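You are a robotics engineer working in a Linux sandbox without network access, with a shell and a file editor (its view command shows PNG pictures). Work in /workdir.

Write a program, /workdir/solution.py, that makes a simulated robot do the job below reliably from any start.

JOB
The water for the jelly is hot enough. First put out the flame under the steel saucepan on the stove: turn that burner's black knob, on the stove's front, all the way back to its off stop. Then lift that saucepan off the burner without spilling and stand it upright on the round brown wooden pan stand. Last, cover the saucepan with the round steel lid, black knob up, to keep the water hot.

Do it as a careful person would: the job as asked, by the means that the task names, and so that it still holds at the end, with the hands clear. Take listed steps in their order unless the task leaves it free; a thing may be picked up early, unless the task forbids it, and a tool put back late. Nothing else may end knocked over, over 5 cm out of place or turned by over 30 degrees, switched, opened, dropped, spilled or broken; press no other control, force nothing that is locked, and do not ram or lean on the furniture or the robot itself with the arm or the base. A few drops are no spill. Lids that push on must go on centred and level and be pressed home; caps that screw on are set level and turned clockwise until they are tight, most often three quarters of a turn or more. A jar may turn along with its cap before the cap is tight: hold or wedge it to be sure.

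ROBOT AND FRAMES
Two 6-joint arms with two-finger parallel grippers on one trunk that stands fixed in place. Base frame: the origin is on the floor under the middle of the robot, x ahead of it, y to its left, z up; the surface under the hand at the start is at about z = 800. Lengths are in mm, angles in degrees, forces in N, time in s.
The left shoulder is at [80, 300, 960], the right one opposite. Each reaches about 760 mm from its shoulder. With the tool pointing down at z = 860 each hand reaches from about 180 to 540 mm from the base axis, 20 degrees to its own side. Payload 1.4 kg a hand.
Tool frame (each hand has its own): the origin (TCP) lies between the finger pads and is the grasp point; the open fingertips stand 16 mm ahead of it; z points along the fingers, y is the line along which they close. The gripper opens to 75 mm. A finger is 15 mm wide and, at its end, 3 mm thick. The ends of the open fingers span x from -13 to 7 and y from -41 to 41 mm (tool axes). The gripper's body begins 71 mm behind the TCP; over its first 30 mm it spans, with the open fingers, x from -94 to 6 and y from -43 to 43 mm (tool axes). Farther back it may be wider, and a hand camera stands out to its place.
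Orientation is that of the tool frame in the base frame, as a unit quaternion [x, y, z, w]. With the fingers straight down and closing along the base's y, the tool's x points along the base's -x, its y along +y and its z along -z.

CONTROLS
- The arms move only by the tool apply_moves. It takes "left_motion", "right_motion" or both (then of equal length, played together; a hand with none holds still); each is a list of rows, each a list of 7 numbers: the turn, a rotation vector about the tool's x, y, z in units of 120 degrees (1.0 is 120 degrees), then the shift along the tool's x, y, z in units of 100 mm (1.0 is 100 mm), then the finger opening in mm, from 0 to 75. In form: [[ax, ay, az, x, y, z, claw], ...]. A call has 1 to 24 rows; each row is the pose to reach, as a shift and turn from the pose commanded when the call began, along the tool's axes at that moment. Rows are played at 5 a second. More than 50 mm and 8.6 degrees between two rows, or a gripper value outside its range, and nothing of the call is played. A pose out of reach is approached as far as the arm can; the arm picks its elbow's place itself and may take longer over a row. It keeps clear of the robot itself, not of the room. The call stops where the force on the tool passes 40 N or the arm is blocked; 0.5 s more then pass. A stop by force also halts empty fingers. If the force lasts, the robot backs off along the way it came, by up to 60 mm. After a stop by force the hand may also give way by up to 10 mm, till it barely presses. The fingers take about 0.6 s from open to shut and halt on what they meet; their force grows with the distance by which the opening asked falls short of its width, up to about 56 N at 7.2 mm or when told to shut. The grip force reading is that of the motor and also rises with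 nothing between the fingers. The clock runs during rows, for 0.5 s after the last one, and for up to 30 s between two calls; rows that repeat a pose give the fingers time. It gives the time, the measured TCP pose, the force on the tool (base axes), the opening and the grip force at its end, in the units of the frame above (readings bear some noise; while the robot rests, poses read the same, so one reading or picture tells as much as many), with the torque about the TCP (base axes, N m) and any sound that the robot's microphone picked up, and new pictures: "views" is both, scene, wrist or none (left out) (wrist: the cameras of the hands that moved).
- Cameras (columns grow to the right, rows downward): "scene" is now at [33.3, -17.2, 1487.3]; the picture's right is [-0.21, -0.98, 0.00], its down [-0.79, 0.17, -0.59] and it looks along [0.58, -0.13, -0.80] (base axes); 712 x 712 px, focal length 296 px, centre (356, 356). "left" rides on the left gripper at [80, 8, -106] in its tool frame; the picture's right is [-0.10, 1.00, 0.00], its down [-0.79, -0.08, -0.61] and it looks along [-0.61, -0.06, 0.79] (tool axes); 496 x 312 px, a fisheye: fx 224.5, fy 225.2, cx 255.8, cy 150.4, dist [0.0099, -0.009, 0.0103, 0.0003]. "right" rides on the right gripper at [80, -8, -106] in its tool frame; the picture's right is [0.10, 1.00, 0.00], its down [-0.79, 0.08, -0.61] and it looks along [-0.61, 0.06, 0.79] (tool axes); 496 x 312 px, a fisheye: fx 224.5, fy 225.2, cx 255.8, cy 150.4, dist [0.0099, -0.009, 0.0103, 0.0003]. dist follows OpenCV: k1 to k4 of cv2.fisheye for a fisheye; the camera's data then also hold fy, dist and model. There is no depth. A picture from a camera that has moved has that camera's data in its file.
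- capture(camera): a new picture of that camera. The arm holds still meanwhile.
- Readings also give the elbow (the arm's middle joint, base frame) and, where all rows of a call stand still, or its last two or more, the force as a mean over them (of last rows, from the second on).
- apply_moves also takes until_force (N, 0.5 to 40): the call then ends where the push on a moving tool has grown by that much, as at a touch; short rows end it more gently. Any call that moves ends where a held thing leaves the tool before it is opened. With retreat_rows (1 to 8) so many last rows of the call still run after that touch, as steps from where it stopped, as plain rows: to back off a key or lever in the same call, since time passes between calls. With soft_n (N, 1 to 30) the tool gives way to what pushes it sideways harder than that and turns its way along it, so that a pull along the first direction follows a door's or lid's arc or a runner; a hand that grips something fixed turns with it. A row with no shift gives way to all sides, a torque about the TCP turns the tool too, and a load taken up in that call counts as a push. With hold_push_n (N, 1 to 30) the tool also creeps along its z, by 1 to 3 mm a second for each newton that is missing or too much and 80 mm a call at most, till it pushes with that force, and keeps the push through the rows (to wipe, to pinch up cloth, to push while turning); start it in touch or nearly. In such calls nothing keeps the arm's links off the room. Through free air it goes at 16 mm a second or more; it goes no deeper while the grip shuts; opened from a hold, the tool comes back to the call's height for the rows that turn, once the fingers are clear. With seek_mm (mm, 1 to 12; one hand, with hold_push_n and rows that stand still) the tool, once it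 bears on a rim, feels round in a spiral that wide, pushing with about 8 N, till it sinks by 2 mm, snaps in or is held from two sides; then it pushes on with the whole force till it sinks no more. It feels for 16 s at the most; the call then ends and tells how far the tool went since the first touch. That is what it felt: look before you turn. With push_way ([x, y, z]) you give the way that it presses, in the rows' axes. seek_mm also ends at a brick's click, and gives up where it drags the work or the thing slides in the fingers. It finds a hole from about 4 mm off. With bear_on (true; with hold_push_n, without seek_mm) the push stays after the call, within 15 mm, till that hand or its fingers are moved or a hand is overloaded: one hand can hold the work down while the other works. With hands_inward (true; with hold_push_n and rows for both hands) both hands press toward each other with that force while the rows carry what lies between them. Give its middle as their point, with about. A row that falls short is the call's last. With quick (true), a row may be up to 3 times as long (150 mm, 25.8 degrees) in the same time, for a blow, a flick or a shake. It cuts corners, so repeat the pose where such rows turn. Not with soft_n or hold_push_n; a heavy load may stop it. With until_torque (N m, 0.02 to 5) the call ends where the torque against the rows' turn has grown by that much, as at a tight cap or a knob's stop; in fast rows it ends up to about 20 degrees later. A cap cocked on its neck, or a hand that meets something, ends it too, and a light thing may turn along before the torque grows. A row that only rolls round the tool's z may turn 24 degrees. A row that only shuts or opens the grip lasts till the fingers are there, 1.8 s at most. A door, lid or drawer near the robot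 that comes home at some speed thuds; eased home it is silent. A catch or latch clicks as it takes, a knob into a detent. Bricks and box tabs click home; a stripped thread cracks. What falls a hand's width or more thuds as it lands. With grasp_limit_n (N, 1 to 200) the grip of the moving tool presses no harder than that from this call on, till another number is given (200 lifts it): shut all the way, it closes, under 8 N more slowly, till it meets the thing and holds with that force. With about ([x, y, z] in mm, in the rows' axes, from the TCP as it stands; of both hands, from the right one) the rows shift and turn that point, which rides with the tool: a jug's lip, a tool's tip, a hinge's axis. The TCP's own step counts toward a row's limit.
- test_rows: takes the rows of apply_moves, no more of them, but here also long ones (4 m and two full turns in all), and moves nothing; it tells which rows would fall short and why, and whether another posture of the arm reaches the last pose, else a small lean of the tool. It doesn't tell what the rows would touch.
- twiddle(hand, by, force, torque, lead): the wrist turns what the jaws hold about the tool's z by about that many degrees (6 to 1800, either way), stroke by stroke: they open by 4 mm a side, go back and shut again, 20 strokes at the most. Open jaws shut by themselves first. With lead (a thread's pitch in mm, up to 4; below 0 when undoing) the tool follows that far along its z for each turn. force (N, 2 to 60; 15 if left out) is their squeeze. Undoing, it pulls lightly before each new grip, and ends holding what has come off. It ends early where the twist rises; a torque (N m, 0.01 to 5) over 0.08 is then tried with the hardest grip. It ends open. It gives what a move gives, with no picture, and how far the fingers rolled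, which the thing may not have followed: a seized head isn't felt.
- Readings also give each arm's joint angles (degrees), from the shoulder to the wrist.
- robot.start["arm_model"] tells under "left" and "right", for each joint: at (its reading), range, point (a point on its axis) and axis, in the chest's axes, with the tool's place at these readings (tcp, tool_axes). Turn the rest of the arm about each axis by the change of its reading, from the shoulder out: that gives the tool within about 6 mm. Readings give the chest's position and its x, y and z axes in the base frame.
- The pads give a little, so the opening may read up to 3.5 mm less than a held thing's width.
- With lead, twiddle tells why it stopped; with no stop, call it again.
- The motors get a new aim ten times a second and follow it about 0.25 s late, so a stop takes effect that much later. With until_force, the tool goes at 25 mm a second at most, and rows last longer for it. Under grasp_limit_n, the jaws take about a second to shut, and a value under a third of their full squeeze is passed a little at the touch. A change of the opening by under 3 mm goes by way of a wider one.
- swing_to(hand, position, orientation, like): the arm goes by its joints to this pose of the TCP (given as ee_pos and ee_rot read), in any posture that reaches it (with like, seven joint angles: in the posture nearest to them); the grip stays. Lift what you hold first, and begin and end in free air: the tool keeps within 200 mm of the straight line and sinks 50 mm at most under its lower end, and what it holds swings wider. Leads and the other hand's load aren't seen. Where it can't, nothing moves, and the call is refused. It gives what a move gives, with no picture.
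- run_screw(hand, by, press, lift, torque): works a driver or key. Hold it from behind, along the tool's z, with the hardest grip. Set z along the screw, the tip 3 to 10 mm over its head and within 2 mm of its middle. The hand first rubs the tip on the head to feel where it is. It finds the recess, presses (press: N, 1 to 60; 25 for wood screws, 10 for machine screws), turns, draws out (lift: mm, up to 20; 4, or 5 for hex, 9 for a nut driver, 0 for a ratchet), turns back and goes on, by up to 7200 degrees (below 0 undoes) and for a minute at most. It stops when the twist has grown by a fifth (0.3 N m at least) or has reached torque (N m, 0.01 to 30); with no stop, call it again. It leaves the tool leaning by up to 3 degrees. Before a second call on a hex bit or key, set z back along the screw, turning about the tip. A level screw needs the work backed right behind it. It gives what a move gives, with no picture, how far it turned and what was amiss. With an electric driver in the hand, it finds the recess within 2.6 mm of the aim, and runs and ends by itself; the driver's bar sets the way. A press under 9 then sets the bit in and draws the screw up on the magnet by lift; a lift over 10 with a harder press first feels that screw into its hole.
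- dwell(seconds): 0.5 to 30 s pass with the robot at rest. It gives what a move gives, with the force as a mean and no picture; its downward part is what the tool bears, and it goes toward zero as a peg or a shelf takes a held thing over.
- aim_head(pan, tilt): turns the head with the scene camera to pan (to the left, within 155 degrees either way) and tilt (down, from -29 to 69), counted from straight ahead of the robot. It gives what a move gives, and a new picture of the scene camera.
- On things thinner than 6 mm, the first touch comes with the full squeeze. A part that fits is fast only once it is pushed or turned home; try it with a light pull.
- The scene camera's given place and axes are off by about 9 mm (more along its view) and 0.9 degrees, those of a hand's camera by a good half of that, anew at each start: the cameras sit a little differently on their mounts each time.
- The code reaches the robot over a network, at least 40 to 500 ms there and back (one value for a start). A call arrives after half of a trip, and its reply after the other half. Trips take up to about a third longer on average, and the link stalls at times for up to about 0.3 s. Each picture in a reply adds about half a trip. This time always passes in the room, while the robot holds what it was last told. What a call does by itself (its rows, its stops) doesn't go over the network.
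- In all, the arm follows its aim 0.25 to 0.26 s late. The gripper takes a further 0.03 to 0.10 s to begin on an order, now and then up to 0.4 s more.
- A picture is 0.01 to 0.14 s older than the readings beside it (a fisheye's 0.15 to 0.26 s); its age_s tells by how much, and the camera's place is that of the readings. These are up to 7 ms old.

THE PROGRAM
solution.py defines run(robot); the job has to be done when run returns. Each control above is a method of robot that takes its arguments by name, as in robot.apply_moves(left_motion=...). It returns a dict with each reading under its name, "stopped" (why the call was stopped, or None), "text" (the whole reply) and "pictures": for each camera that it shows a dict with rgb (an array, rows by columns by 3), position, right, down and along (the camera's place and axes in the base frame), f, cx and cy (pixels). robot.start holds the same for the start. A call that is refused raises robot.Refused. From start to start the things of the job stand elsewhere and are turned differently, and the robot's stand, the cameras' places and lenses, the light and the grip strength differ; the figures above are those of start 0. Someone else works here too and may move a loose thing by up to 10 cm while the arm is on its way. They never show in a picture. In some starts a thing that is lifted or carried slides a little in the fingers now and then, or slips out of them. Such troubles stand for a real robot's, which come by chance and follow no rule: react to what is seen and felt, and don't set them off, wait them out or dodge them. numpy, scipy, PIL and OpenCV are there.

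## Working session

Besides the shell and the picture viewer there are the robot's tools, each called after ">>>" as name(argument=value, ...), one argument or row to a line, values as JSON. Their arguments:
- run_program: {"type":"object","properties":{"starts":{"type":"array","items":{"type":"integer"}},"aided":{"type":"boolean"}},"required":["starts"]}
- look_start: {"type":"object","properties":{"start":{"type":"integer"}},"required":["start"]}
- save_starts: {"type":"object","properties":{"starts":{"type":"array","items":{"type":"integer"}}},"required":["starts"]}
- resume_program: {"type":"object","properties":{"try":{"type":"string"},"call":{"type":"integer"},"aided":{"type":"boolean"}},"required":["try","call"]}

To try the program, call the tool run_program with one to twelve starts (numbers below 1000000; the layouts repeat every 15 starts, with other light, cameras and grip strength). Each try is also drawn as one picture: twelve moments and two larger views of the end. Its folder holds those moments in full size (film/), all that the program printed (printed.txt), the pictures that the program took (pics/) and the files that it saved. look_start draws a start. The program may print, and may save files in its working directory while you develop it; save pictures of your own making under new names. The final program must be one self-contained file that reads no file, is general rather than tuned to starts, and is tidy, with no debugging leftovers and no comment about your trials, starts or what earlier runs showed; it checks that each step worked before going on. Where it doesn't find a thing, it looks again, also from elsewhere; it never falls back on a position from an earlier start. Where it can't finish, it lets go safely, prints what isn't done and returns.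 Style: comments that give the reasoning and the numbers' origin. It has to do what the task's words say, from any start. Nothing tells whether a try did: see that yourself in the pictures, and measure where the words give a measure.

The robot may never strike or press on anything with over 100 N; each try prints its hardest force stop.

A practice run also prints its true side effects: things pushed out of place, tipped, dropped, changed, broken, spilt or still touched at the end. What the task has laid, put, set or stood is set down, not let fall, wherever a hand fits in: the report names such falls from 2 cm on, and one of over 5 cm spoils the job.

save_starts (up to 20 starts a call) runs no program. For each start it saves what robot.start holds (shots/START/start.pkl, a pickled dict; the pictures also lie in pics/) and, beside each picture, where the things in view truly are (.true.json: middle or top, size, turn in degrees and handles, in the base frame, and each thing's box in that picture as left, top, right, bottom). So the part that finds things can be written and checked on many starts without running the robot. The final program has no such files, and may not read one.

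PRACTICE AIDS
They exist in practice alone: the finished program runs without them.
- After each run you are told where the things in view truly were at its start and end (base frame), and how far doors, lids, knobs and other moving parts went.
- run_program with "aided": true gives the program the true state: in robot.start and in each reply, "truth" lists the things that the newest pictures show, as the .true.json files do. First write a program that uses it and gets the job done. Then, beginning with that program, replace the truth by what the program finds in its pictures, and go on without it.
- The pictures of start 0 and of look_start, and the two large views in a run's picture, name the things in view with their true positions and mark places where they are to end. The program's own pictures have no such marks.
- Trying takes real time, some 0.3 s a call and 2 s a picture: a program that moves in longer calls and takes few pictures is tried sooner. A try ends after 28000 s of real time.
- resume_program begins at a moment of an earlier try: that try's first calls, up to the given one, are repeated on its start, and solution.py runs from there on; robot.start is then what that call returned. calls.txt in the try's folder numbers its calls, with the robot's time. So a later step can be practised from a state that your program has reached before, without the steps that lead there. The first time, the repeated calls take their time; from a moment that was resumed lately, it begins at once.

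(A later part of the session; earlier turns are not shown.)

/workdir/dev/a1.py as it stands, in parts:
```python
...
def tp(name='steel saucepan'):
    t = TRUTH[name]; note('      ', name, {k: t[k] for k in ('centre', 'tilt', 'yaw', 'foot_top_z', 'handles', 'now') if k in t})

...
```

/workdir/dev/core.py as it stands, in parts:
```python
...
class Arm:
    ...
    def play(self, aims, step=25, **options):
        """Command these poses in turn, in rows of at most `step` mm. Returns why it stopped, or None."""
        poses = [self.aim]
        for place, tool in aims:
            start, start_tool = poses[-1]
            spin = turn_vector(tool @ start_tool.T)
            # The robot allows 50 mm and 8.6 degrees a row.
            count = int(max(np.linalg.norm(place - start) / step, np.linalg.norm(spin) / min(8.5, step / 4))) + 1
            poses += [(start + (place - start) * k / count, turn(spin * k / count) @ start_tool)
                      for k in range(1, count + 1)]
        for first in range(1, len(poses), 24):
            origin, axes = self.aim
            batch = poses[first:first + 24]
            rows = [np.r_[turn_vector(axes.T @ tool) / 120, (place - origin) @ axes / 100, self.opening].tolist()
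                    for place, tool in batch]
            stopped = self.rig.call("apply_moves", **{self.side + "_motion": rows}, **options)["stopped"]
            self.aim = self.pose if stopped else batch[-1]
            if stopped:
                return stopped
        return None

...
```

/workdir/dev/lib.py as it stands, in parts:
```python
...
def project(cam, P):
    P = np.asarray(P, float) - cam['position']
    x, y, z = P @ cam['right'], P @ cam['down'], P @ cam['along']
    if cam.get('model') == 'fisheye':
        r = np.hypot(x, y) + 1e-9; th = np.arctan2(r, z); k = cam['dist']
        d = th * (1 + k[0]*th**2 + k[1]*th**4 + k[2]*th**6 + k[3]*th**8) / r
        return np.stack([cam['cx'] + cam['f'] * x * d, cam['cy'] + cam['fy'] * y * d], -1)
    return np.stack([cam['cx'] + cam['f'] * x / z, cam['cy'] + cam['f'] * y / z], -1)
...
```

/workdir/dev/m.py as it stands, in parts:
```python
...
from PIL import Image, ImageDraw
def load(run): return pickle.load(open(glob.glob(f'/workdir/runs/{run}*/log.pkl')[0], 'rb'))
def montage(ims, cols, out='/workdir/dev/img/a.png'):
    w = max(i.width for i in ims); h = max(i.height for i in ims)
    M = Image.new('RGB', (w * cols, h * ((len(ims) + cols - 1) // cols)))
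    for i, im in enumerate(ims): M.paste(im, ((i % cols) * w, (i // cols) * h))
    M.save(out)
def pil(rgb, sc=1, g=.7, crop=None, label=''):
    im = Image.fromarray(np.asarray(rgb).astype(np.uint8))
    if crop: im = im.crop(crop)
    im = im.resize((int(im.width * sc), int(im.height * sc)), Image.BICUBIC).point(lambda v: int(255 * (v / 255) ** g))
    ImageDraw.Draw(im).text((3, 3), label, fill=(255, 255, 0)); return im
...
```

View /workdir/dev/img/a.png

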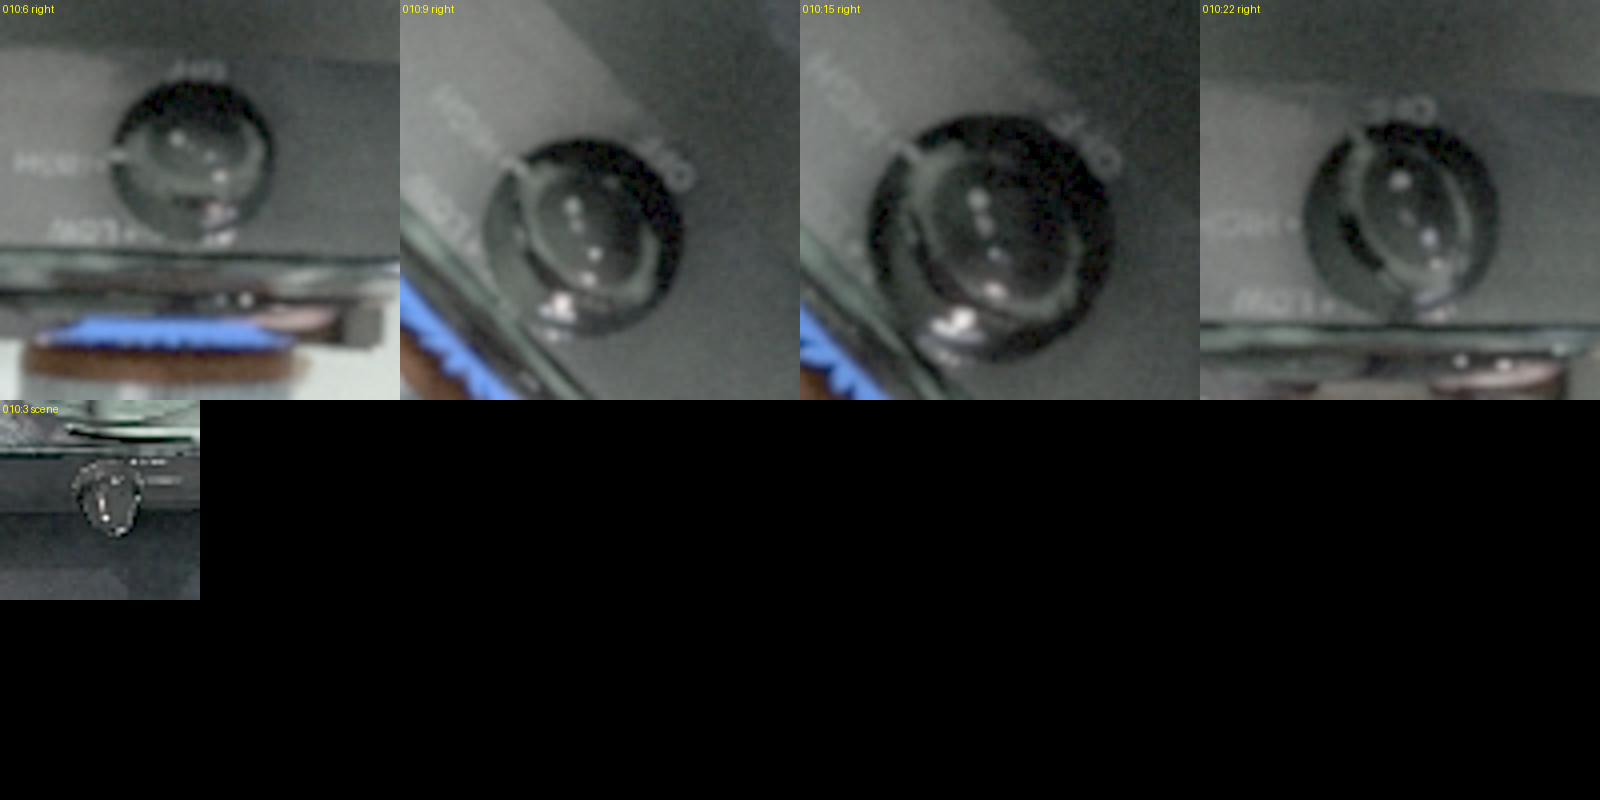

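>>> run_program(
  starts=[1,3,7,13],
  aided=true,
)

```text
start 1: the program ran to its end; ended at 89 s after 85 calls; force stops 0; side effects: none; picture: runs/011_start1/film.png
truly, at the start (base frame, mm): left burner knob middle [579.0, 3.0, 856.0], turned to 90.0 degrees (shut 0.0, open 140.0); steel saucepan middle [697.0, 6.0, 970.0], turned 175.0 degrees; wooden pan stand middle [348.0, -16.0, 807.0], turned -95.0 degrees; saucepan lid middle [430.0, -186.0, 816.0], turned -91.0 degrees; blue measuring spoon middle [444.0, -322.0, 808.0], turned 7.0 degrees; right burner knob middle [579.0, -352.0, 856.0], turned to 0.0 degrees (shut 0.0, open 140.0); round cake mould middle [645.0, 315.0, 829.0], turned -90.0 degrees; banana slice middle [596.0, 518.0, 818.0], turned -41.0 degrees; banana slice middle [596.0, 519.0, 809.0], turned -35.0 degrees; banana slice middle [592.0, 563.0, 818.0], turned -84.0 degrees; banana slice middle [593.0, 561.0, 809.0], turned -76.0 degrees; banana slice middle [627.0, 543.0, 816.0], turned -34.0 degrees; drip tray middle [757.0, -351.0, 884.0], turned -90.0 degrees; burner head middle [757.0, -351.0, 884.0], turned -90.0 degrees; pan support middle [757.0, -351.0, 901.0], turned -90.0 degrees; banana slice middle [602.0, 597.0, 818.0], turned 30.0 degrees
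truly, at the end (base frame, mm): left burner knob middle [579.0, 3.0, 856.0], turned to 16.1 degrees (shut 0.0, open 140.0); steel saucepan middle [329.0, -64.0, 871.0], turned -119.0 degrees; wooden pan stand middle [348.0, -16.0, 806.0], turned -95.0 degrees; saucepan lid middle [359.0, 2.0, 910.0], turned -63.0 degrees; tea towel middle [448.0, -688.0, 803.0], its own corners [[281.0, -574.0, 801.0], [283.0, -579.0, 803.0], [290.0, -578.0, 804.0], [294.0, -578.0, 806.0]], 26% lying open; blue measuring spoon middle [444.0, -322.0, 808.0], turned 7.0 degrees; banana slice middle [596.0, 518.0, 818.0], turned -41.0 degrees; banana slice middle [592.0, 563.0, 818.0], turned -84.0 degrees; right burner knob middle [579.0, -352.0, 856.0], turned to 0.0 degrees (shut 0.0, open 140.0); banana slice middle [602.0, 597.0, 818.0], turned 30.0 degrees; banana slice middle [627.0, 543.0, 816.0], turned -34.0 degrees; spoilt banana slice middle [634.0, 490.0, 809.0], turned 96.0 degrees; mango cube middle [654.0, 513.0, 825.0], turned -153.0 degrees; kiwi slice middle [643.0, 592.0, 813.0], turned 170.0 degrees; mango cube middle [658.0, 540.0, 826.0], turned 87.0 degrees; mango cube middle [654.0, 511.0, 812.0], turned -151.0 degrees
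truly, parts that move: left burner knob turns from 0 (shut) to 140 (open) degrees: 90 at the start, 6.2 to 90 on the way, 16.1 at the end; right burner knob turns from 0 (shut) to 140 (open) degrees: 0 at the start, 0 to 0 on the way, 0 at the end

start 3: the program crashed; ended at 44 s after 40 calls; force stops 0; side effects: saucepan is still touched; picture: runs/011_start3/film.png
truly, at the start (base frame, mm): left burner knob middle [579.0, 53.0, 856.0], turned to 90.0 degrees (shut 0.0, open 140.0); steel saucepan middle [697.0, 56.0, 970.0], turned 175.0 degrees; wooden pan stand middle [418.0, 345.0, 807.0], turned -20.0 degrees; saucepan lid middle [464.0, 108.0, 816.0], turned 175.0 degrees; blue measuring spoon middle [444.0, -144.0, 808.0], turned 7.0 degrees; right burner knob middle [579.0, -302.0, 856.0], turned to 0.0 degrees (shut 0.0, open 140.0); round cake mould middle [645.0, 365.0, 829.0], turned -90.0 degrees; banana slice middle [596.0, 568.0, 818.0], turned -41.0 degrees; tea towel middle [448.0, -638.0, 803.0], its own corners [[281.0, -524.0, 801.0], [283.0, -529.0, 803.0], [290.0, -528.0, 804.0], [294.0, -528.0, 806.0]], 26% lying open; banana slice middle [596.0, 569.0, 809.0], turned -35.0 degrees; spoilt banana slice middle [634.0, 540.0, 809.0], turned 96.0 degrees; drip tray middle [757.0, -301.0, 884.0], turned -90.0 degrees; burner head middle [757.0, -301.0, 884.0], turned -90.0 degrees; pan support middle [757.0, -301.0, 901.0], turned -90.0 degrees; mango cube middle [654.0, 563.0, 825.0], turned -153.0 degrees; mango cube middle [654.0, 561.0, 812.0], turned -151.0 degrees
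truly, at the end (base frame, mm): left burner knob middle [579.0, 53.0, 856.0], turned to 32.9 degrees (shut 0.0, open 140.0); steel saucepan middle [697.0, 56.0, 970.0], turned 176.0 degrees; wooden pan stand middle [418.0, 345.0, 807.0], turned -20.0 degrees; saucepan lid middle [464.0, 108.0, 816.0], turned 175.0 degrees; pan support middle [758.0, 54.0, 901.0], turned -90.0 degrees; burner head middle [758.0, 54.0, 884.0], turned -90.0 degrees; drip tray middle [758.0, 54.0, 884.0], turned -90.0 degrees; gas stove middle [755.0, -138.0, 845.0], turned -90.0 degrees; blue measuring spoon middle [444.0, -144.0, 808.0], turned 7.0 degrees; round cake mould middle [645.0, 365.0, 829.0], turned -90.0 degrees; steel cup of sugar middle [825.0, 305.0, 821.0], turned -90.0 degrees; banana slice middle [596.0, 568.0, 818.0], turned -41.0 degrees; banana slice middle [596.0, 569.0, 809.0], turned -35.0 degrees; banana slice middle [592.0, 613.0, 818.0], turned -84.0 degrees; banana slice middle [593.0, 611.0, 809.0], turned -76.0 degrees; right burner knob middle [579.0, -302.0, 856.0], turned to 0.0 degrees (shut 0.0, open 140.0)
truly, parts that move: left burner knob turns from 0 (shut) to 140 (open) degrees: 90 at the start, 32.9 to 90 on the way, 32.9 at the end; right burner knob turns from 0 (shut) to 140 (open) degrees: 0 at the start, 0 to 0 on the way, 0 at the end
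Traceback (most recent call last):
  File "solution.py", line 333, in run
    try: _run(Rec(robot))
         ~~~~^^^^^^^^^^^^
  File "solution.py", line 297, in run
    knob(rig); pan(rig); lid(rig)
               ~~~^^^^^
  File "solution.py", line 261, in pan
    if carry(st, 'lift'): return
       ~~~~~^^^^^^^^^^^^
  File "solution.py", line 254, in carry
    aim, q = bearing_up(arm, pose(C1, y), com, q, share); aims.append(aim)
             ~~~~~~~~~~^^^^^^^^^^^^^^^^^^^^^^^^^^^^^^^^^
  File "solution.py", line 203, in bearing_up
    torque = WEIGHT * share * levers(arm, joints, pose[0] + pose[1] @ com) / 1000
                              ~~~~~~^^^^^^^^^^^^^^^^^^^^^^^^^^^^^^^^^^^^^^
  File "solution.py", line 199, in levers
    _, points, axes = arm.forward(joints)
                      ~~~~~~~~~~~^^^^^^^^
  File "solution.py", line 107, in forward
    for point, axis, angle in zip(self.points, self.axes, joints - self.home):
                                                          ~~~~~~~^~~~~~~~~~~
TypeError: unsupported operand type(s) for -: 'NoneType' and 'float'

start 7: the program ran to its end; ended at 91 s after 87 calls; force stops 0; side effects: pan lid was dropped, not set down; picture: runs/011_start7/film.png
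truly, at the start (base frame, mm): left burner knob middle [579.0, 3.0, 856.0], turned to 90.0 degrees (shut 0.0, open 140.0); steel saucepan middle [697.0, 6.0, 970.0], turned 175.0 degrees; wooden pan stand middle [409.0, 231.0, 807.0], turned 106.0 degrees; saucepan lid middle [422.0, -4.0, 816.0], turned 133.0 degrees; blue measuring spoon middle [444.0, -154.0, 808.0], turned 7.0 degrees; right burner knob middle [579.0, -352.0, 856.0], turned to 0.0 degrees (shut 0.0, open 140.0); round cake mould middle [645.0, 315.0, 829.0], turned -90.0 degrees; banana slice middle [596.0, 518.0, 818.0], turned -41.0 degrees; banana slice middle [596.0, 519.0, 809.0], turned -35.0 degrees; banana slice middle [592.0, 563.0, 818.0], turned -84.0 degrees; banana slice middle [593.0, 561.0, 809.0], turned -76.0 degrees; banana slice middle [627.0, 543.0, 816.0], turned -34.0 degrees; banana slice middle [623.0, 545.0, 808.0], turned -27.0 degrees; mango cube middle [658.0, 540.0, 826.0], turned 87.0 degrees; drip tray middle [757.0, -351.0, 884.0], turned -90.0 degrees; burner head middle [757.0, -351.0, 884.0], turned -90.0 degrees
truly, at the end (base frame, mm): left burner knob middle [579.0, 3.0, 856.0], turned to 0.4 degrees (shut 0.0, open 140.0); steel saucepan middle [438.0, 305.0, 869.0], turned -60.0 degrees; wooden pan stand middle [409.0, 231.0, 806.0], turned 107.0 degrees; saucepan lid middle [423.0, 209.0, 829.0], turned 160.0 degrees; tea towel middle [448.0, -688.0, 803.0], its own corners [[281.0, -574.0, 801.0], [283.0, -579.0, 803.0], [290.0, -578.0, 804.0], [294.0, -578.0, 806.0]], 26% lying open; banana slice middle [596.0, 518.0, 818.0], turned -41.0 degrees; banana slice middle [592.0, 563.0, 818.0], turned -84.0 degrees; right burner knob middle [579.0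, -352.0, 856.0], turned to 0.0 degrees (shut 0.0, open 140.0); banana slice middle [596.0, 519.0, 809.0], turned -35.0 degrees; banana slice middle [593.0, 561.0, 809.0], turned -76.0 degrees; banana slice middle [602.0, 597.0, 818.0], turned 30.0 degrees; banana slice middle [602.0, 597.0, 809.0], turned 21.0 degrees; banana slice middle [627.0, 543.0, 816.0], turned -34.0 degrees; spoilt banana slice middle [634.0, 490.0, 809.0], turned 96.0 degrees; mango cube middle [654.0, 513.0, 825.0], turned -153.0 degrees; kiwi slice middle [643.0, 592.0, 813.0], turned 170.0 degrees
truly, parts that move: left burner knob turns from 0 (shut) to 140 (open) degrees: 90 at the start, 0.3 to 90 on the way, 0.4 at the end; right burner knob turns from 0 (shut) to 140 (open) degrees: 0 at the start, 0 to 0 on the way, 0 at the end; right crockery cupboard door turns from 0 (shut) to 108 (open) degrees: 0 at the start, 0 to 0 on the way, 0 at the end

start 13: the program ran to its end; ended at 88 s after 88 calls; force stops 0; side effects: none; picture: runs/011_start13/film.png
truly, at the start (base frame, mm): left burner knob middle [629.0, -247.0, 856.0], turned to 90.0 degrees (shut 0.0, open 140.0); steel saucepan middle [747.0, -244.0, 970.0], turned 175.0 degrees; wooden pan stand middle [444.0, 198.0, 807.0], turned -106.0 degrees; saucepan lid middle [401.0, -92.0, 816.0], turned 141.0 degrees; blue measuring spoon middle [494.0, -329.0, 808.0], turned 7.0 degrees; banana slice middle [642.0, 313.0, 818.0], turned -84.0 degrees; banana slice middle [643.0, 311.0, 809.0], turned -76.0 degrees; banana slice middle [646.0, 268.0, 818.0], turned -41.0 degrees; banana slice middle [652.0, 347.0, 818.0], turned 30.0 degrees; banana slice middle [677.0, 293.0, 816.0],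 turned -34.0 degrees; spoilt banana slice middle [684.0, 240.0, 809.0], turned 96.0 degrees; kiwi slice middle [693.0, 342.0, 813.0], turned 170.0 degrees; mango cube middle [704.0, 263.0, 825.0], turned -153.0 degrees; mango cube middle [708.0, 290.0, 826.0], turned 87.0 degrees; mango cube middle [704.0, 261.0, 812.0], turned -151.0 degrees; steel plate of cut fruit middle [705.0, 305.0, 809.0], turned -90.0 degrees
truly, at the end (base frame, mm): left burner knob middle [629.0, -247.0, 856.0], turned to 0.0 degrees (shut 0.0, open 140.0); steel saucepan middle [456.0, 128.0, 871.0], turned -94.0 degrees; wooden pan stand middle [444.0, 198.0, 806.0], turned -106.0 degrees; saucepan lid middle [466.0, 199.0, 907.0], turned 177.0 degrees; blue measuring spoon middle [494.0, -329.0, 808.0], turned 7.0 degrees; right burner knob middle [629.0, -602.0, 856.0], turned to 0.0 degrees (shut 0.0, open 140.0); green grape middle [632.0, 543.0, 812.0], turned -24.0 degrees; black grape middle [637.0, 520.0, 812.0], turned -111.0 degrees; green grape middle [649.0, 498.0, 812.0], turned 82.0 degrees; orange segment middle [654.0, 562.0, 811.0], turned 95.0 degrees; orange segment middle [665.0, 513.0, 812.0], turned 141.0 degrees; black grape middle [666.0, 482.0, 812.0], turned 69.0 degrees; banana slice middle [652.0, 347.0, 818.0], turned 30.0 degrees; banana slice middle [652.0, 347.0, 809.0], turned 21.0 degrees; banana slice middle [642.0, 313.0, 818.0], turned -84.0 degrees
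truly, parts that move: left burner knob turns from 0 (shut) to 140 (open) degrees: 90 at the start, -0 to 90 on the way, 0 at the end; right burner knob turns from 0 (shut) to 140 (open) degrees: 0 at the start, 0 to 0 on the way, 0 at the end; right crockery cupboard door turns from 0 (shut) to 108 (open) degrees: 0 at the start, 0 to 0 on the way, 0 at the end
```

```bash
cd /workdir; for s in 1 3 7 13; do echo == $s; grep -v "capture\|>move\|swing" runs/011_start$s/dev.txt | cut -c1-200 | sed "s/'//g; s/\.0\b//g; s/apply_moves//; s/foot_top_z/z/"; done
```

```text
== 1
  0 t=0  start
  3 t=3.9  aim_head
knob arm left [-1, -1]
 17 t=19.7 knob>grip  l3 p=[556.1, 7.5, 856.3] gap=32.9 F=[-3.2, 2.1, 1.3]
       left burner knob {centre: [579, 3, 856], handles: [[563, 3, 856]], now: 87.7}
 19 t=24.4 knob  l20 p=[556.3, -8, 877.6] gap=8.5 F=[2.7, -3.5, 1.1] STOP stopped in row 20 (left hand): the held thing left the tool; the commanded pose is now the measured one
       left burner knob {centre: [579, 3, 856], handles: [[563, 3, 856]], now: 6.5}
 21 t=26.2 knob>grip  l3 p=[553.8, -2.4, 864.8] gap=75.1 F=[1.5, -1.2, -0.6]
       left burner knob {centre: [579, 3, 856], handles: [[563, 3, 856]], now: 16.1}
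 38 t=43.4 pan>grip  r3 p=[604.8, 17, 997.5] gap=13.3 F=[-3.3, -1.3, 0.6]
       steel saucepan {centre: [698, 6, 969], tilt: 1, yaw: 175, z: [908, 1030], handles: [[616, 7, 1003]]}
yaw 69 211.3180620897855
 40 t=48.9 pan>carry  r23 p=[277.7, -154, 1045.4] gap=14 F=[-1.1, 2.5, -10.2]
lift err [  0.5  -1.1 -12.1] [-1.4  3.2 -2.2] com [350.8 -21.  990.7] lag [ -0.2  -1.4  -3.3  -5.6 -10.    0.4]
       steel saucepan {centre: [323, -71, 997], tilt: 6, yaw: -119, z: [924, 1069], handles: [[290, -140, 1041]]}
 42 t=52 pan>carry  r10 p=[280.3, -154.4, 952.2] gap=14 F=[3.8, -0.3, -6.6]
low err [ 3.1 -1.5 -6.3] [-1.5  1.9 -2. ] com [354.2 -21.3 898.9] lag [ -0.1  -1.3  -1.9  -5.6 -10.    0.5]
       steel saucepan {centre: [327, -71, 905], tilt: 6, yaw: -120, z: [832, 978], handles: [[293, -140, 949]]}
 44 t=56.9 pan>carry  r20 p=[280, -153.4, 904.3] gap=13.3 F=[2.5, 0.8, 2.4]
down err [ 2.8 -0.5  5.8] [ 1.3  1.2 -0.2] com [350.3 -15.7 858.4] lag [ 0.3  0.3  0.5  0.   0.8 -2.4]
       steel saucepan {centre: [328, -65, 871], tilt: 2, yaw: -119, z: [808, 933], handles: [[293, -139, 905]]}
 46 t=59.2 pan>grip  r3 p=[280, -153.6, 903.8] gap=69.8 F=[-0.4, 0.7, -0.5]
       steel saucepan {centre: [329, -64, 871], tilt: 0, yaw: -119, z: [813, 928], handles: [[295, -138, 907]]}
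       steel saucepan {centre: [329, -64, 871], tilt: 0, yaw: -119, z: [813, 928], handles: [[295, -138, 907]]}
       wooden pan stand {centre: [348, -16, 806], tilt: 0, yaw: -95, z: [800, 813]}
pan axis [362.3  -3.9 921. ]
lid right 75 12.75
       saucepan lid {centre: [430, -186, 816], tilt: 0, yaw: -91, z: [800, 833], handles: [[430, -186, 827]]}
 62 t=72.5 lid>grip  r3 p=[429.1, -185.8, 826.9] gap=30.2 F=[-4.6, -1.8, 0.6]
       saucepan lid {centre: [429, -183, 817], tilt: 0, yaw: -90, z: [800, 833], handles: [[429, -183, 827]]}
       saucepan lid {centre: [426, -184, 956], tilt: 2, yaw: -90, z: [937, 976], handles: [[427, -184, 967]]}
       saucepan lid {centre: [359, 3, 944], tilt: 0, yaw: -63, z: [927, 961], handles: [[359, 3, 954]]}
       saucepan lid {centre: [359, 3, 925], tilt: 0, yaw: -63, z: [908, 942], handles: [[359, 3, 935]]}
       saucepan lid {centre: [358, 2, 915], tilt: 0, yaw: -63, z: [897, 932], handles: [[358, 2, 925]]}
       saucepan lid {centre: [358, 3, 911], tilt: 0, yaw: -63, z: [894, 927], handles: [[358, 3, 921]]}
 80 t=85.3 lid>grip  r3 p=[361.8, -4.8, 919.3] gap=60.1 F=[0.9, 1.4, 1.3]
       saucepan lid {centre: [359, 2, 910], tilt: 2, yaw: -63, z: [891, 929], handles: [[359, 2, 920]]}
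       saucepan lid {centre: [359, 2, 910], tilt: 2, yaw: -63, z: [891, 929], handles: [[359, 2, 920]]}
       steel saucepan {centre: [329, -64, 871], tilt: 0, yaw: -119, z: [813, 928], handles: [[295, -137, 907]]}
== 3
  0 t=0  start
  3 t=4  aim_head
knob arm left [np.float64(26.603020635140638), -1]
 16 t=18.6 knob>grip  l3 p=[555, 60.8, 853.2] gap=30.2 F=[-2, 1.3, 1.5]
       left burner knob {centre: [579, 53, 856], handles: [[563, 53, 856]], now: 89.8}
 18 t=23.3 knob  l20 p=[550.9, 50.1, 861] gap=25.4 F=[-9.6, 8.4, 1.1]
       left burner knob {centre: [579, 53, 856], handles: [[563, 53, 856]], now: 32.9}
 20 t=25.9 knob>grip  l3 p=[550.2, 49.4, 861.4] gap=74.6 F=[1, -2.7, 0.2]
       left burner knob {centre: [579, 53, 856], handles: [[563, 53, 856]], now: 32.9}
 39 t=44.2 pan>grip  r3 p=[608.2, 65.7, 1011.3] gap=14.2 F=[-3.7, -1.2, 0.5]
       steel saucepan {centre: [697, 56, 970], tilt: 1, yaw: 176, z: [909, 1030], handles: [[616, 56, 1005]]}
yaw 108 160.44912998340106
== 7
  0 t=0  start
  3 t=3.8  aim_head
knob arm left [-1, -1]
 16 t=18.7 knob>grip  l3 p=[556.3, 5.8, 858.1] gap=33.2 F=[-4.2, 1.6, 1.2]
       left burner knob {centre: [579, 3, 856], handles: [[563, 3, 856]], now: 88.5}
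 18 t=23.9 knob  l20 p=[556.3, -15.9, 882.9] gap=0 F=[1.1, -5.6, 2.5]
       left burner knob {centre: [579, 3, 856], handles: [[563, 3, 856]], now: 0.3}
 20 t=25.7 knob>grip  l3 p=[557.3, -0.5, 863.6] gap=74.8 F=[-0.3, -1, 0.3]
       left burner knob {centre: [579, 3, 856], handles: [[563, 3, 856]], now: 0.4}
 38 t=43.8 pan>grip  r3 p=[608.8, 16.9, 1013.8] gap=14.3 F=[-2.6, -1.6, 1.2]
       steel saucepan {centre: [697, 6, 969], tilt: 0, yaw: 175, z: [911, 1028], handles: [[616, 6, 1005]]}
yaw 99 152.32691276036172
 40 t=49.4 pan>carry  r24 p=[417.8, 78.5, 1069.5] gap=14.3 F=[-10.2, -4.2, -11.1]
lift err [ 2.2 -2.5 -4.3] [-2.   0.7 -2.5] com [ 416.9  226.3 1000.5] lag [ 0.2 -2.1 -3.5 -6.7 -7.9  1.2]
       steel saucepan {centre: [423, 168, 1014], tilt: 4, yaw: -86, z: [946, 1083], handles: [[435, 91, 1056]]}
 42 t=52.3 pan>carry  r10 p=[420.7, 80.6, 975] gap=14.3 F=[-1.2, -1.8, -4.8]
low err [ 5.1 -0.4  0.2] [-1.9  0.6 -2.6] com [420.1 228.5 906.2] lag [ 0.1 -2.4 -2.1 -7.5 -8.   1.1]
       steel saucepan {centre: [426, 170, 920], tilt: 4, yaw: -86, z: [852, 988], handles: [[438, 93, 962]]}
 44 t=57.2 pan>carry  r20 p=[421.4, 80.3, 916.1] gap=13.8 F=[-1.8, -2.3, 2.6]
down err [ 5.8 -0.7  1.3] [-0.8  0.2 -1.6] com [418.6 229.5 850.1] lag [ 0.3  0.5  0.3 -1.  -1.5 -0.3]
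       steel saucepan {centre: [427, 172, 870], tilt: 0, yaw: -86, z: [813, 928], handles: [[439, 92, 907]]}
 46 t=59.2 pan>grip  r3 p=[419.3, 79.8, 917.7] gap=69.9 F=[-1, -1.9, 0.7]
       steel saucepan {centre: [427, 172, 871], tilt: 0, yaw: -86, z: [813, 928], handles: [[439, 92, 907]]}
       steel saucepan {centre: [427, 172, 871], tilt: 0, yaw: -86, z: [813, 928], handles: [[439, 92, 907]]}
       wooden pan stand {centre: [409, 231, 806], tilt: 0, yaw: 107, z: [800, 813]}
pan axis [422.2 240.6 921. ]
lid left 70 12.7
       saucepan lid {centre: [422, -4, 816], tilt: 0, yaw: 133, z: [800, 833], handles: [[422, -4, 827]]}
 63 t=74.3 lid>grip  l3 p=[424.3, -4.2, 828.5] gap=30.5 F=[0.3, -1.6, 1.7]
       saucepan lid {centre: [423, -3, 816], tilt: 0, yaw: 133, z: [800, 833], handles: [[423, -3, 827]]}
       saucepan lid {centre: [420, -4, 958], tilt: 14, yaw: 133, z: [920, 997], handles: [[418, -2, 969]]}
       saucepan lid {centre: [424, 238, 948], tilt: 20, yaw: 164, z: [901, 995], handles: [[421, 240, 958]]}
       saucepan lid {centre: [421, 226, 919], tilt: 28, yaw: 159, z: [855, 982], handles: [[421, 231, 928]]}
       saucepan lid {centre: [421, 230, 912], tilt: 27, yaw: 159, z: [850, 975], handles: [[421, 235, 922]]}
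       saucepan lid {centre: [421, 231, 905], tilt: 27, yaw: 159, z: [842, 967], handles: [[421, 236, 914]]}
 82 t=88.1 lid>grip  l3 p=[420.7, 238.2, 918.5] gap=60.5 F=[-1.6, 0.6, 1]
       saucepan lid {centre: [423, 209, 829], tilt: 0, yaw: 160, z: [813, 846], handles: [[423, 209, 840]]}
       saucepan lid {centre: [423, 209, 829], tilt: 0, yaw: 160, z: [813, 846], handles: [[423, 209, 840]]}
       steel saucepan {centre: [438, 305, 869], tilt: 6, yaw: -60, z: [796, 941], handles: [[483, 242, 911]]}
== 13
  0 t=0  start
  3 t=3.8  aim_head
knob arm right [-1, np.float64(45.11977154554168)]
 17 t=18.2 knob>grip  r3 p=[607.7, -245.3, 859.9] gap=37.4 F=[-4.2, -1.9, 1.2]
       left burner knob {centre: [629, -247, 856], handles: [[613, -247, 856]], now: 90}
 19 t=23 knob  r20 p=[607.1, -248.9, 861] gap=37.4 F=[-4.8, 0.9, 0.8]
       left burner knob {centre: [629, -247, 856], handles: [[612, -247, 856]], now: -0}
 21 t=24.5 knob>grip  r3 p=[608.2, -249.6, 863.3] gap=75.1 F=[0.1, 1, 2]
       left burner knob {centre: [629, -247, 856], handles: [[612, -247, 856]], now: -0}
 38 t=39.7 pan>grip  r3 p=[658.5, -235.3, 1014.3] gap=14.1 F=[-4.8, 0.2, 1.2]
       steel saucepan {centre: [747, -244, 969], tilt: 1, yaw: 175, z: [910, 1028], handles: [[665, -244, 1005]]}
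yaw 93 156.74325806409348
 40 t=45.3 pan>carry  r24 p=[440.9, 41, 1070.5] gap=14.8 F=[-9.3, -2.8, -10.7]
 41 t=46.1 pan>carry  r1 p=[441.6, 44.9, 1069.2] gap=14.8 F=[-11.8, -5.6, -10.3]
lift err [ 4.5 -3.  -5.1] [-2.   0.4 -3. ] com [455.7 192.  999.5] lag [ 0.3 -2.2 -3.5 -6.8 -7.9  1.6]
       steel saucepan {centre: [453, 124, 1017], tilt: 4, yaw: -94, z: [948, 1086], handles: [[455, 46, 1059]]}
 43 t=49 pan>carry  r10 p=[444.7, 47.8, 974.9] gap=14.8 F=[-0.2, -1.1, -5]
low err [ 7.6 -0.1 -0.4] [-1.9  0.3 -3. ] com [458.9 195.1 905.5] lag [ 0.1 -2.5 -1.9 -7.5 -7.9  1.4]
       steel saucepan {centre: [456, 127, 923], tilt: 4, yaw: -94, z: [855, 991], handles: [[457, 49, 965]]}
 45 t=53.8 pan>carry  r20 p=[443.6, 46.7, 913.6] gap=14.1 F=[0.2, -0.9, 0.9]
down err [ 6.5 -1.2 -1.7] [-1.2  0.  -2.3] com [456.4 195.  846.2] lag [ 0.2  0.4 -0.1 -0.8 -2.3  0. ]
       steel saucepan {centre: [456, 128, 870], tilt: 0, yaw: -94, z: [813, 928], handles: [[457, 47, 907]]}
 47 t=55.5 pan>grip  r3 p=[440.6, 46.7, 917.8] gap=69.9 F=[-0.1, -1.1, 1.4]
       steel saucepan {centre: [456, 128, 871], tilt: 0, yaw: -94, z: [813, 928], handles: [[457, 47, 907]]}
       steel saucepan {centre: [456, 128, 871], tilt: 0, yaw: -94, z: [813, 928], handles: [[457, 47, 907]]}
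       wooden pan stand {centre: [444, 198, 806], tilt: 0, yaw: -106, z: [800, 813]}
pan axis [460.8 196.6 921. ]
lid left 65 12.65
       saucepan lid {centre: [401, -92, 816], tilt: 0, yaw: 141, z: [800, 833], handles: [[401, -92, 827]]}
 64 t=70.4 lid>grip  l3 p=[403.5, -98, 836.9] gap=30.3 F=[-2.1, 3, 6.6]
       saucepan lid {centre: [413, -92, 816], tilt: 0, yaw: 142, z: [800, 833], handles: [[413, -92, 827]]}
       saucepan lid {centre: [409, -86, 957], tilt: 1, yaw: 143, z: [938, 976], handles: [[410, -86, 967]]}
       saucepan lid {centre: [466, 197, 937], tilt: 1, yaw: 177, z: [919, 956], handles: [[467, 197, 948]]}
       saucepan lid {centre: [465, 198, 920], tilt: 1, yaw: 177, z: [901, 939], handles: [[465, 198, 930]]}
       saucepan lid {centre: [465, 198, 912], tilt: 1, yaw: 177, z: [893, 931], handles: [[465, 198, 923]]}
       saucepan lid {centre: [466, 198, 907], tilt: 0, yaw: 177, z: [891, 924], handles: [[466, 198, 918]]}
 83 t=84.3 lid>grip  l3 p=[461.2, 195.4, 922.4] gap=60.3 F=[2.1, -0.4, 3.5]
       saucepan lid {centre: [466, 199, 907], tilt: 0, yaw: 177, z: [891, 924], handles: [[466, 199, 918]]}
       saucepan lid {centre: [466, 199, 907], tilt: 0, yaw: 177, z: [891, 924], handles: [[466, 199, 918]]}
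       steel saucepan {centre: [456, 128, 871], tilt: 0, yaw: -94, z: [813, 928], handles: [[457, 47, 907]]}
```

```bash
cd /workdir/dev; python3 - <<'E'
from m import *
ims=[]
for s in (1,3,7,13):
    L=load(f'011_start{s}/'[:-1]+'/') if False else pickle.load(open(f'/workdir/runs/011_start{s}/log.pkl','rb'))
    k=[(i,p) for i,e in enumerate(L) if e['who'] in('knob','pan') for n,p in e['rep'].get('pictures',{}).items() if n!='scene']
    for j in (0,3,6,10): ims.append(pil(k[j][1]['rgb'],.82,.7,None,f'{s}:{k[j][0]}'))
montage(ims,4)
E
```

```text
(no output)
```

View /workdir/dev/img/a.png

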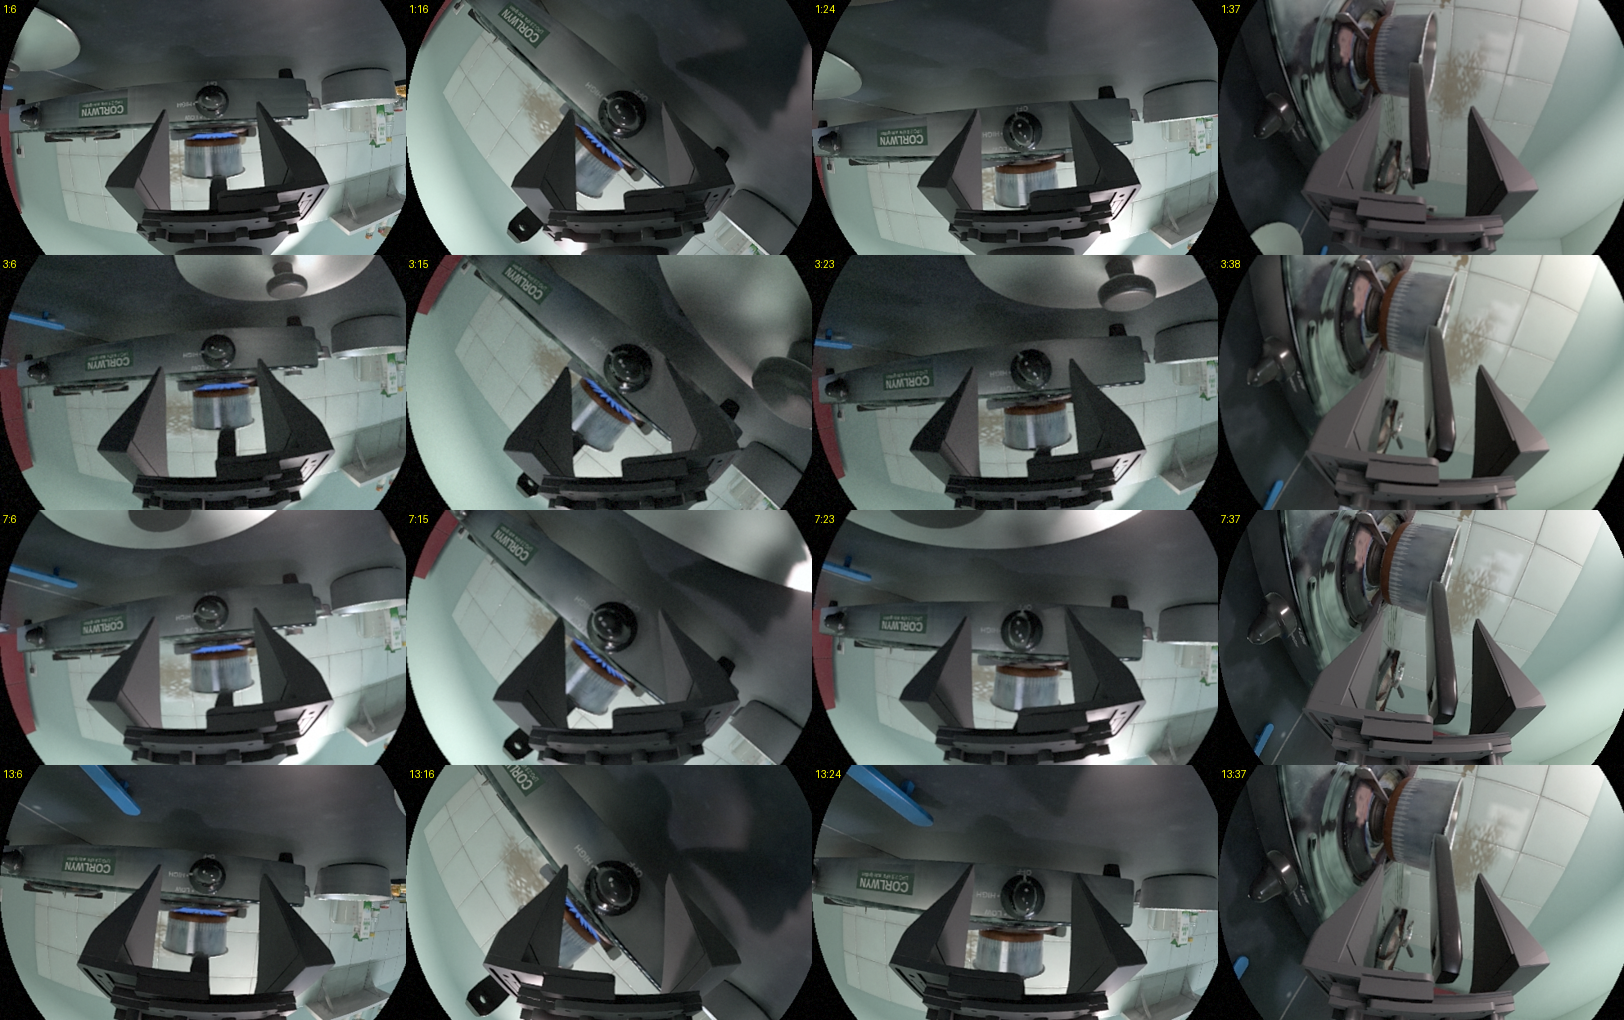

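```bash
cd /workdir/dev; sed -i "s#glob.glob(f'/workdir/runs/{run}\*/log.pkl')\[0\]#(glob.glob(f'/workdir/runs/{run}/log.pkl') or glob.glob(f'/workdir/runs/{run}*/log.pkl'))[0]#" m.py; python3 - <<'E'
from m import *
from lib import project, Rot
ims=[]
for s in (7,13,1):
    L=load(f'011_start{s}')
    k=[(i,n,p) for i,e in enumerate(L) if e['who']=='lid' for n,p in e['rep'].get('pictures',{}).items() if n!='scene']
    for j in (2,3,4,6):
        i,n,p=k[j]
        r=[e['rep'] for e in L[:i+1] if n+'_ee_pos' in e['rep']][-1]
        R=Rot.from_quat(r[n+'_ee_rot']).as_matrix(); g=r[n+'_finger_gap']/2
        im=pil(p['rgb'],2,.7,(155,20,355,200),f'{s}:{i} f={p["f"]}'); d=ImageDraw.Draw(im)
        for v in ([0,g,16],[0,-g,16],[0,0,0]):
            u=(project(p,r[n+'_ee_pos']+R@v)+.5-[155,20])*2; d.ellipse([*(u-2),*(u+2)],fill=(255,0,0))
        ims.append(im)
montage(ims,4)
E
```

```text
(no output)
```

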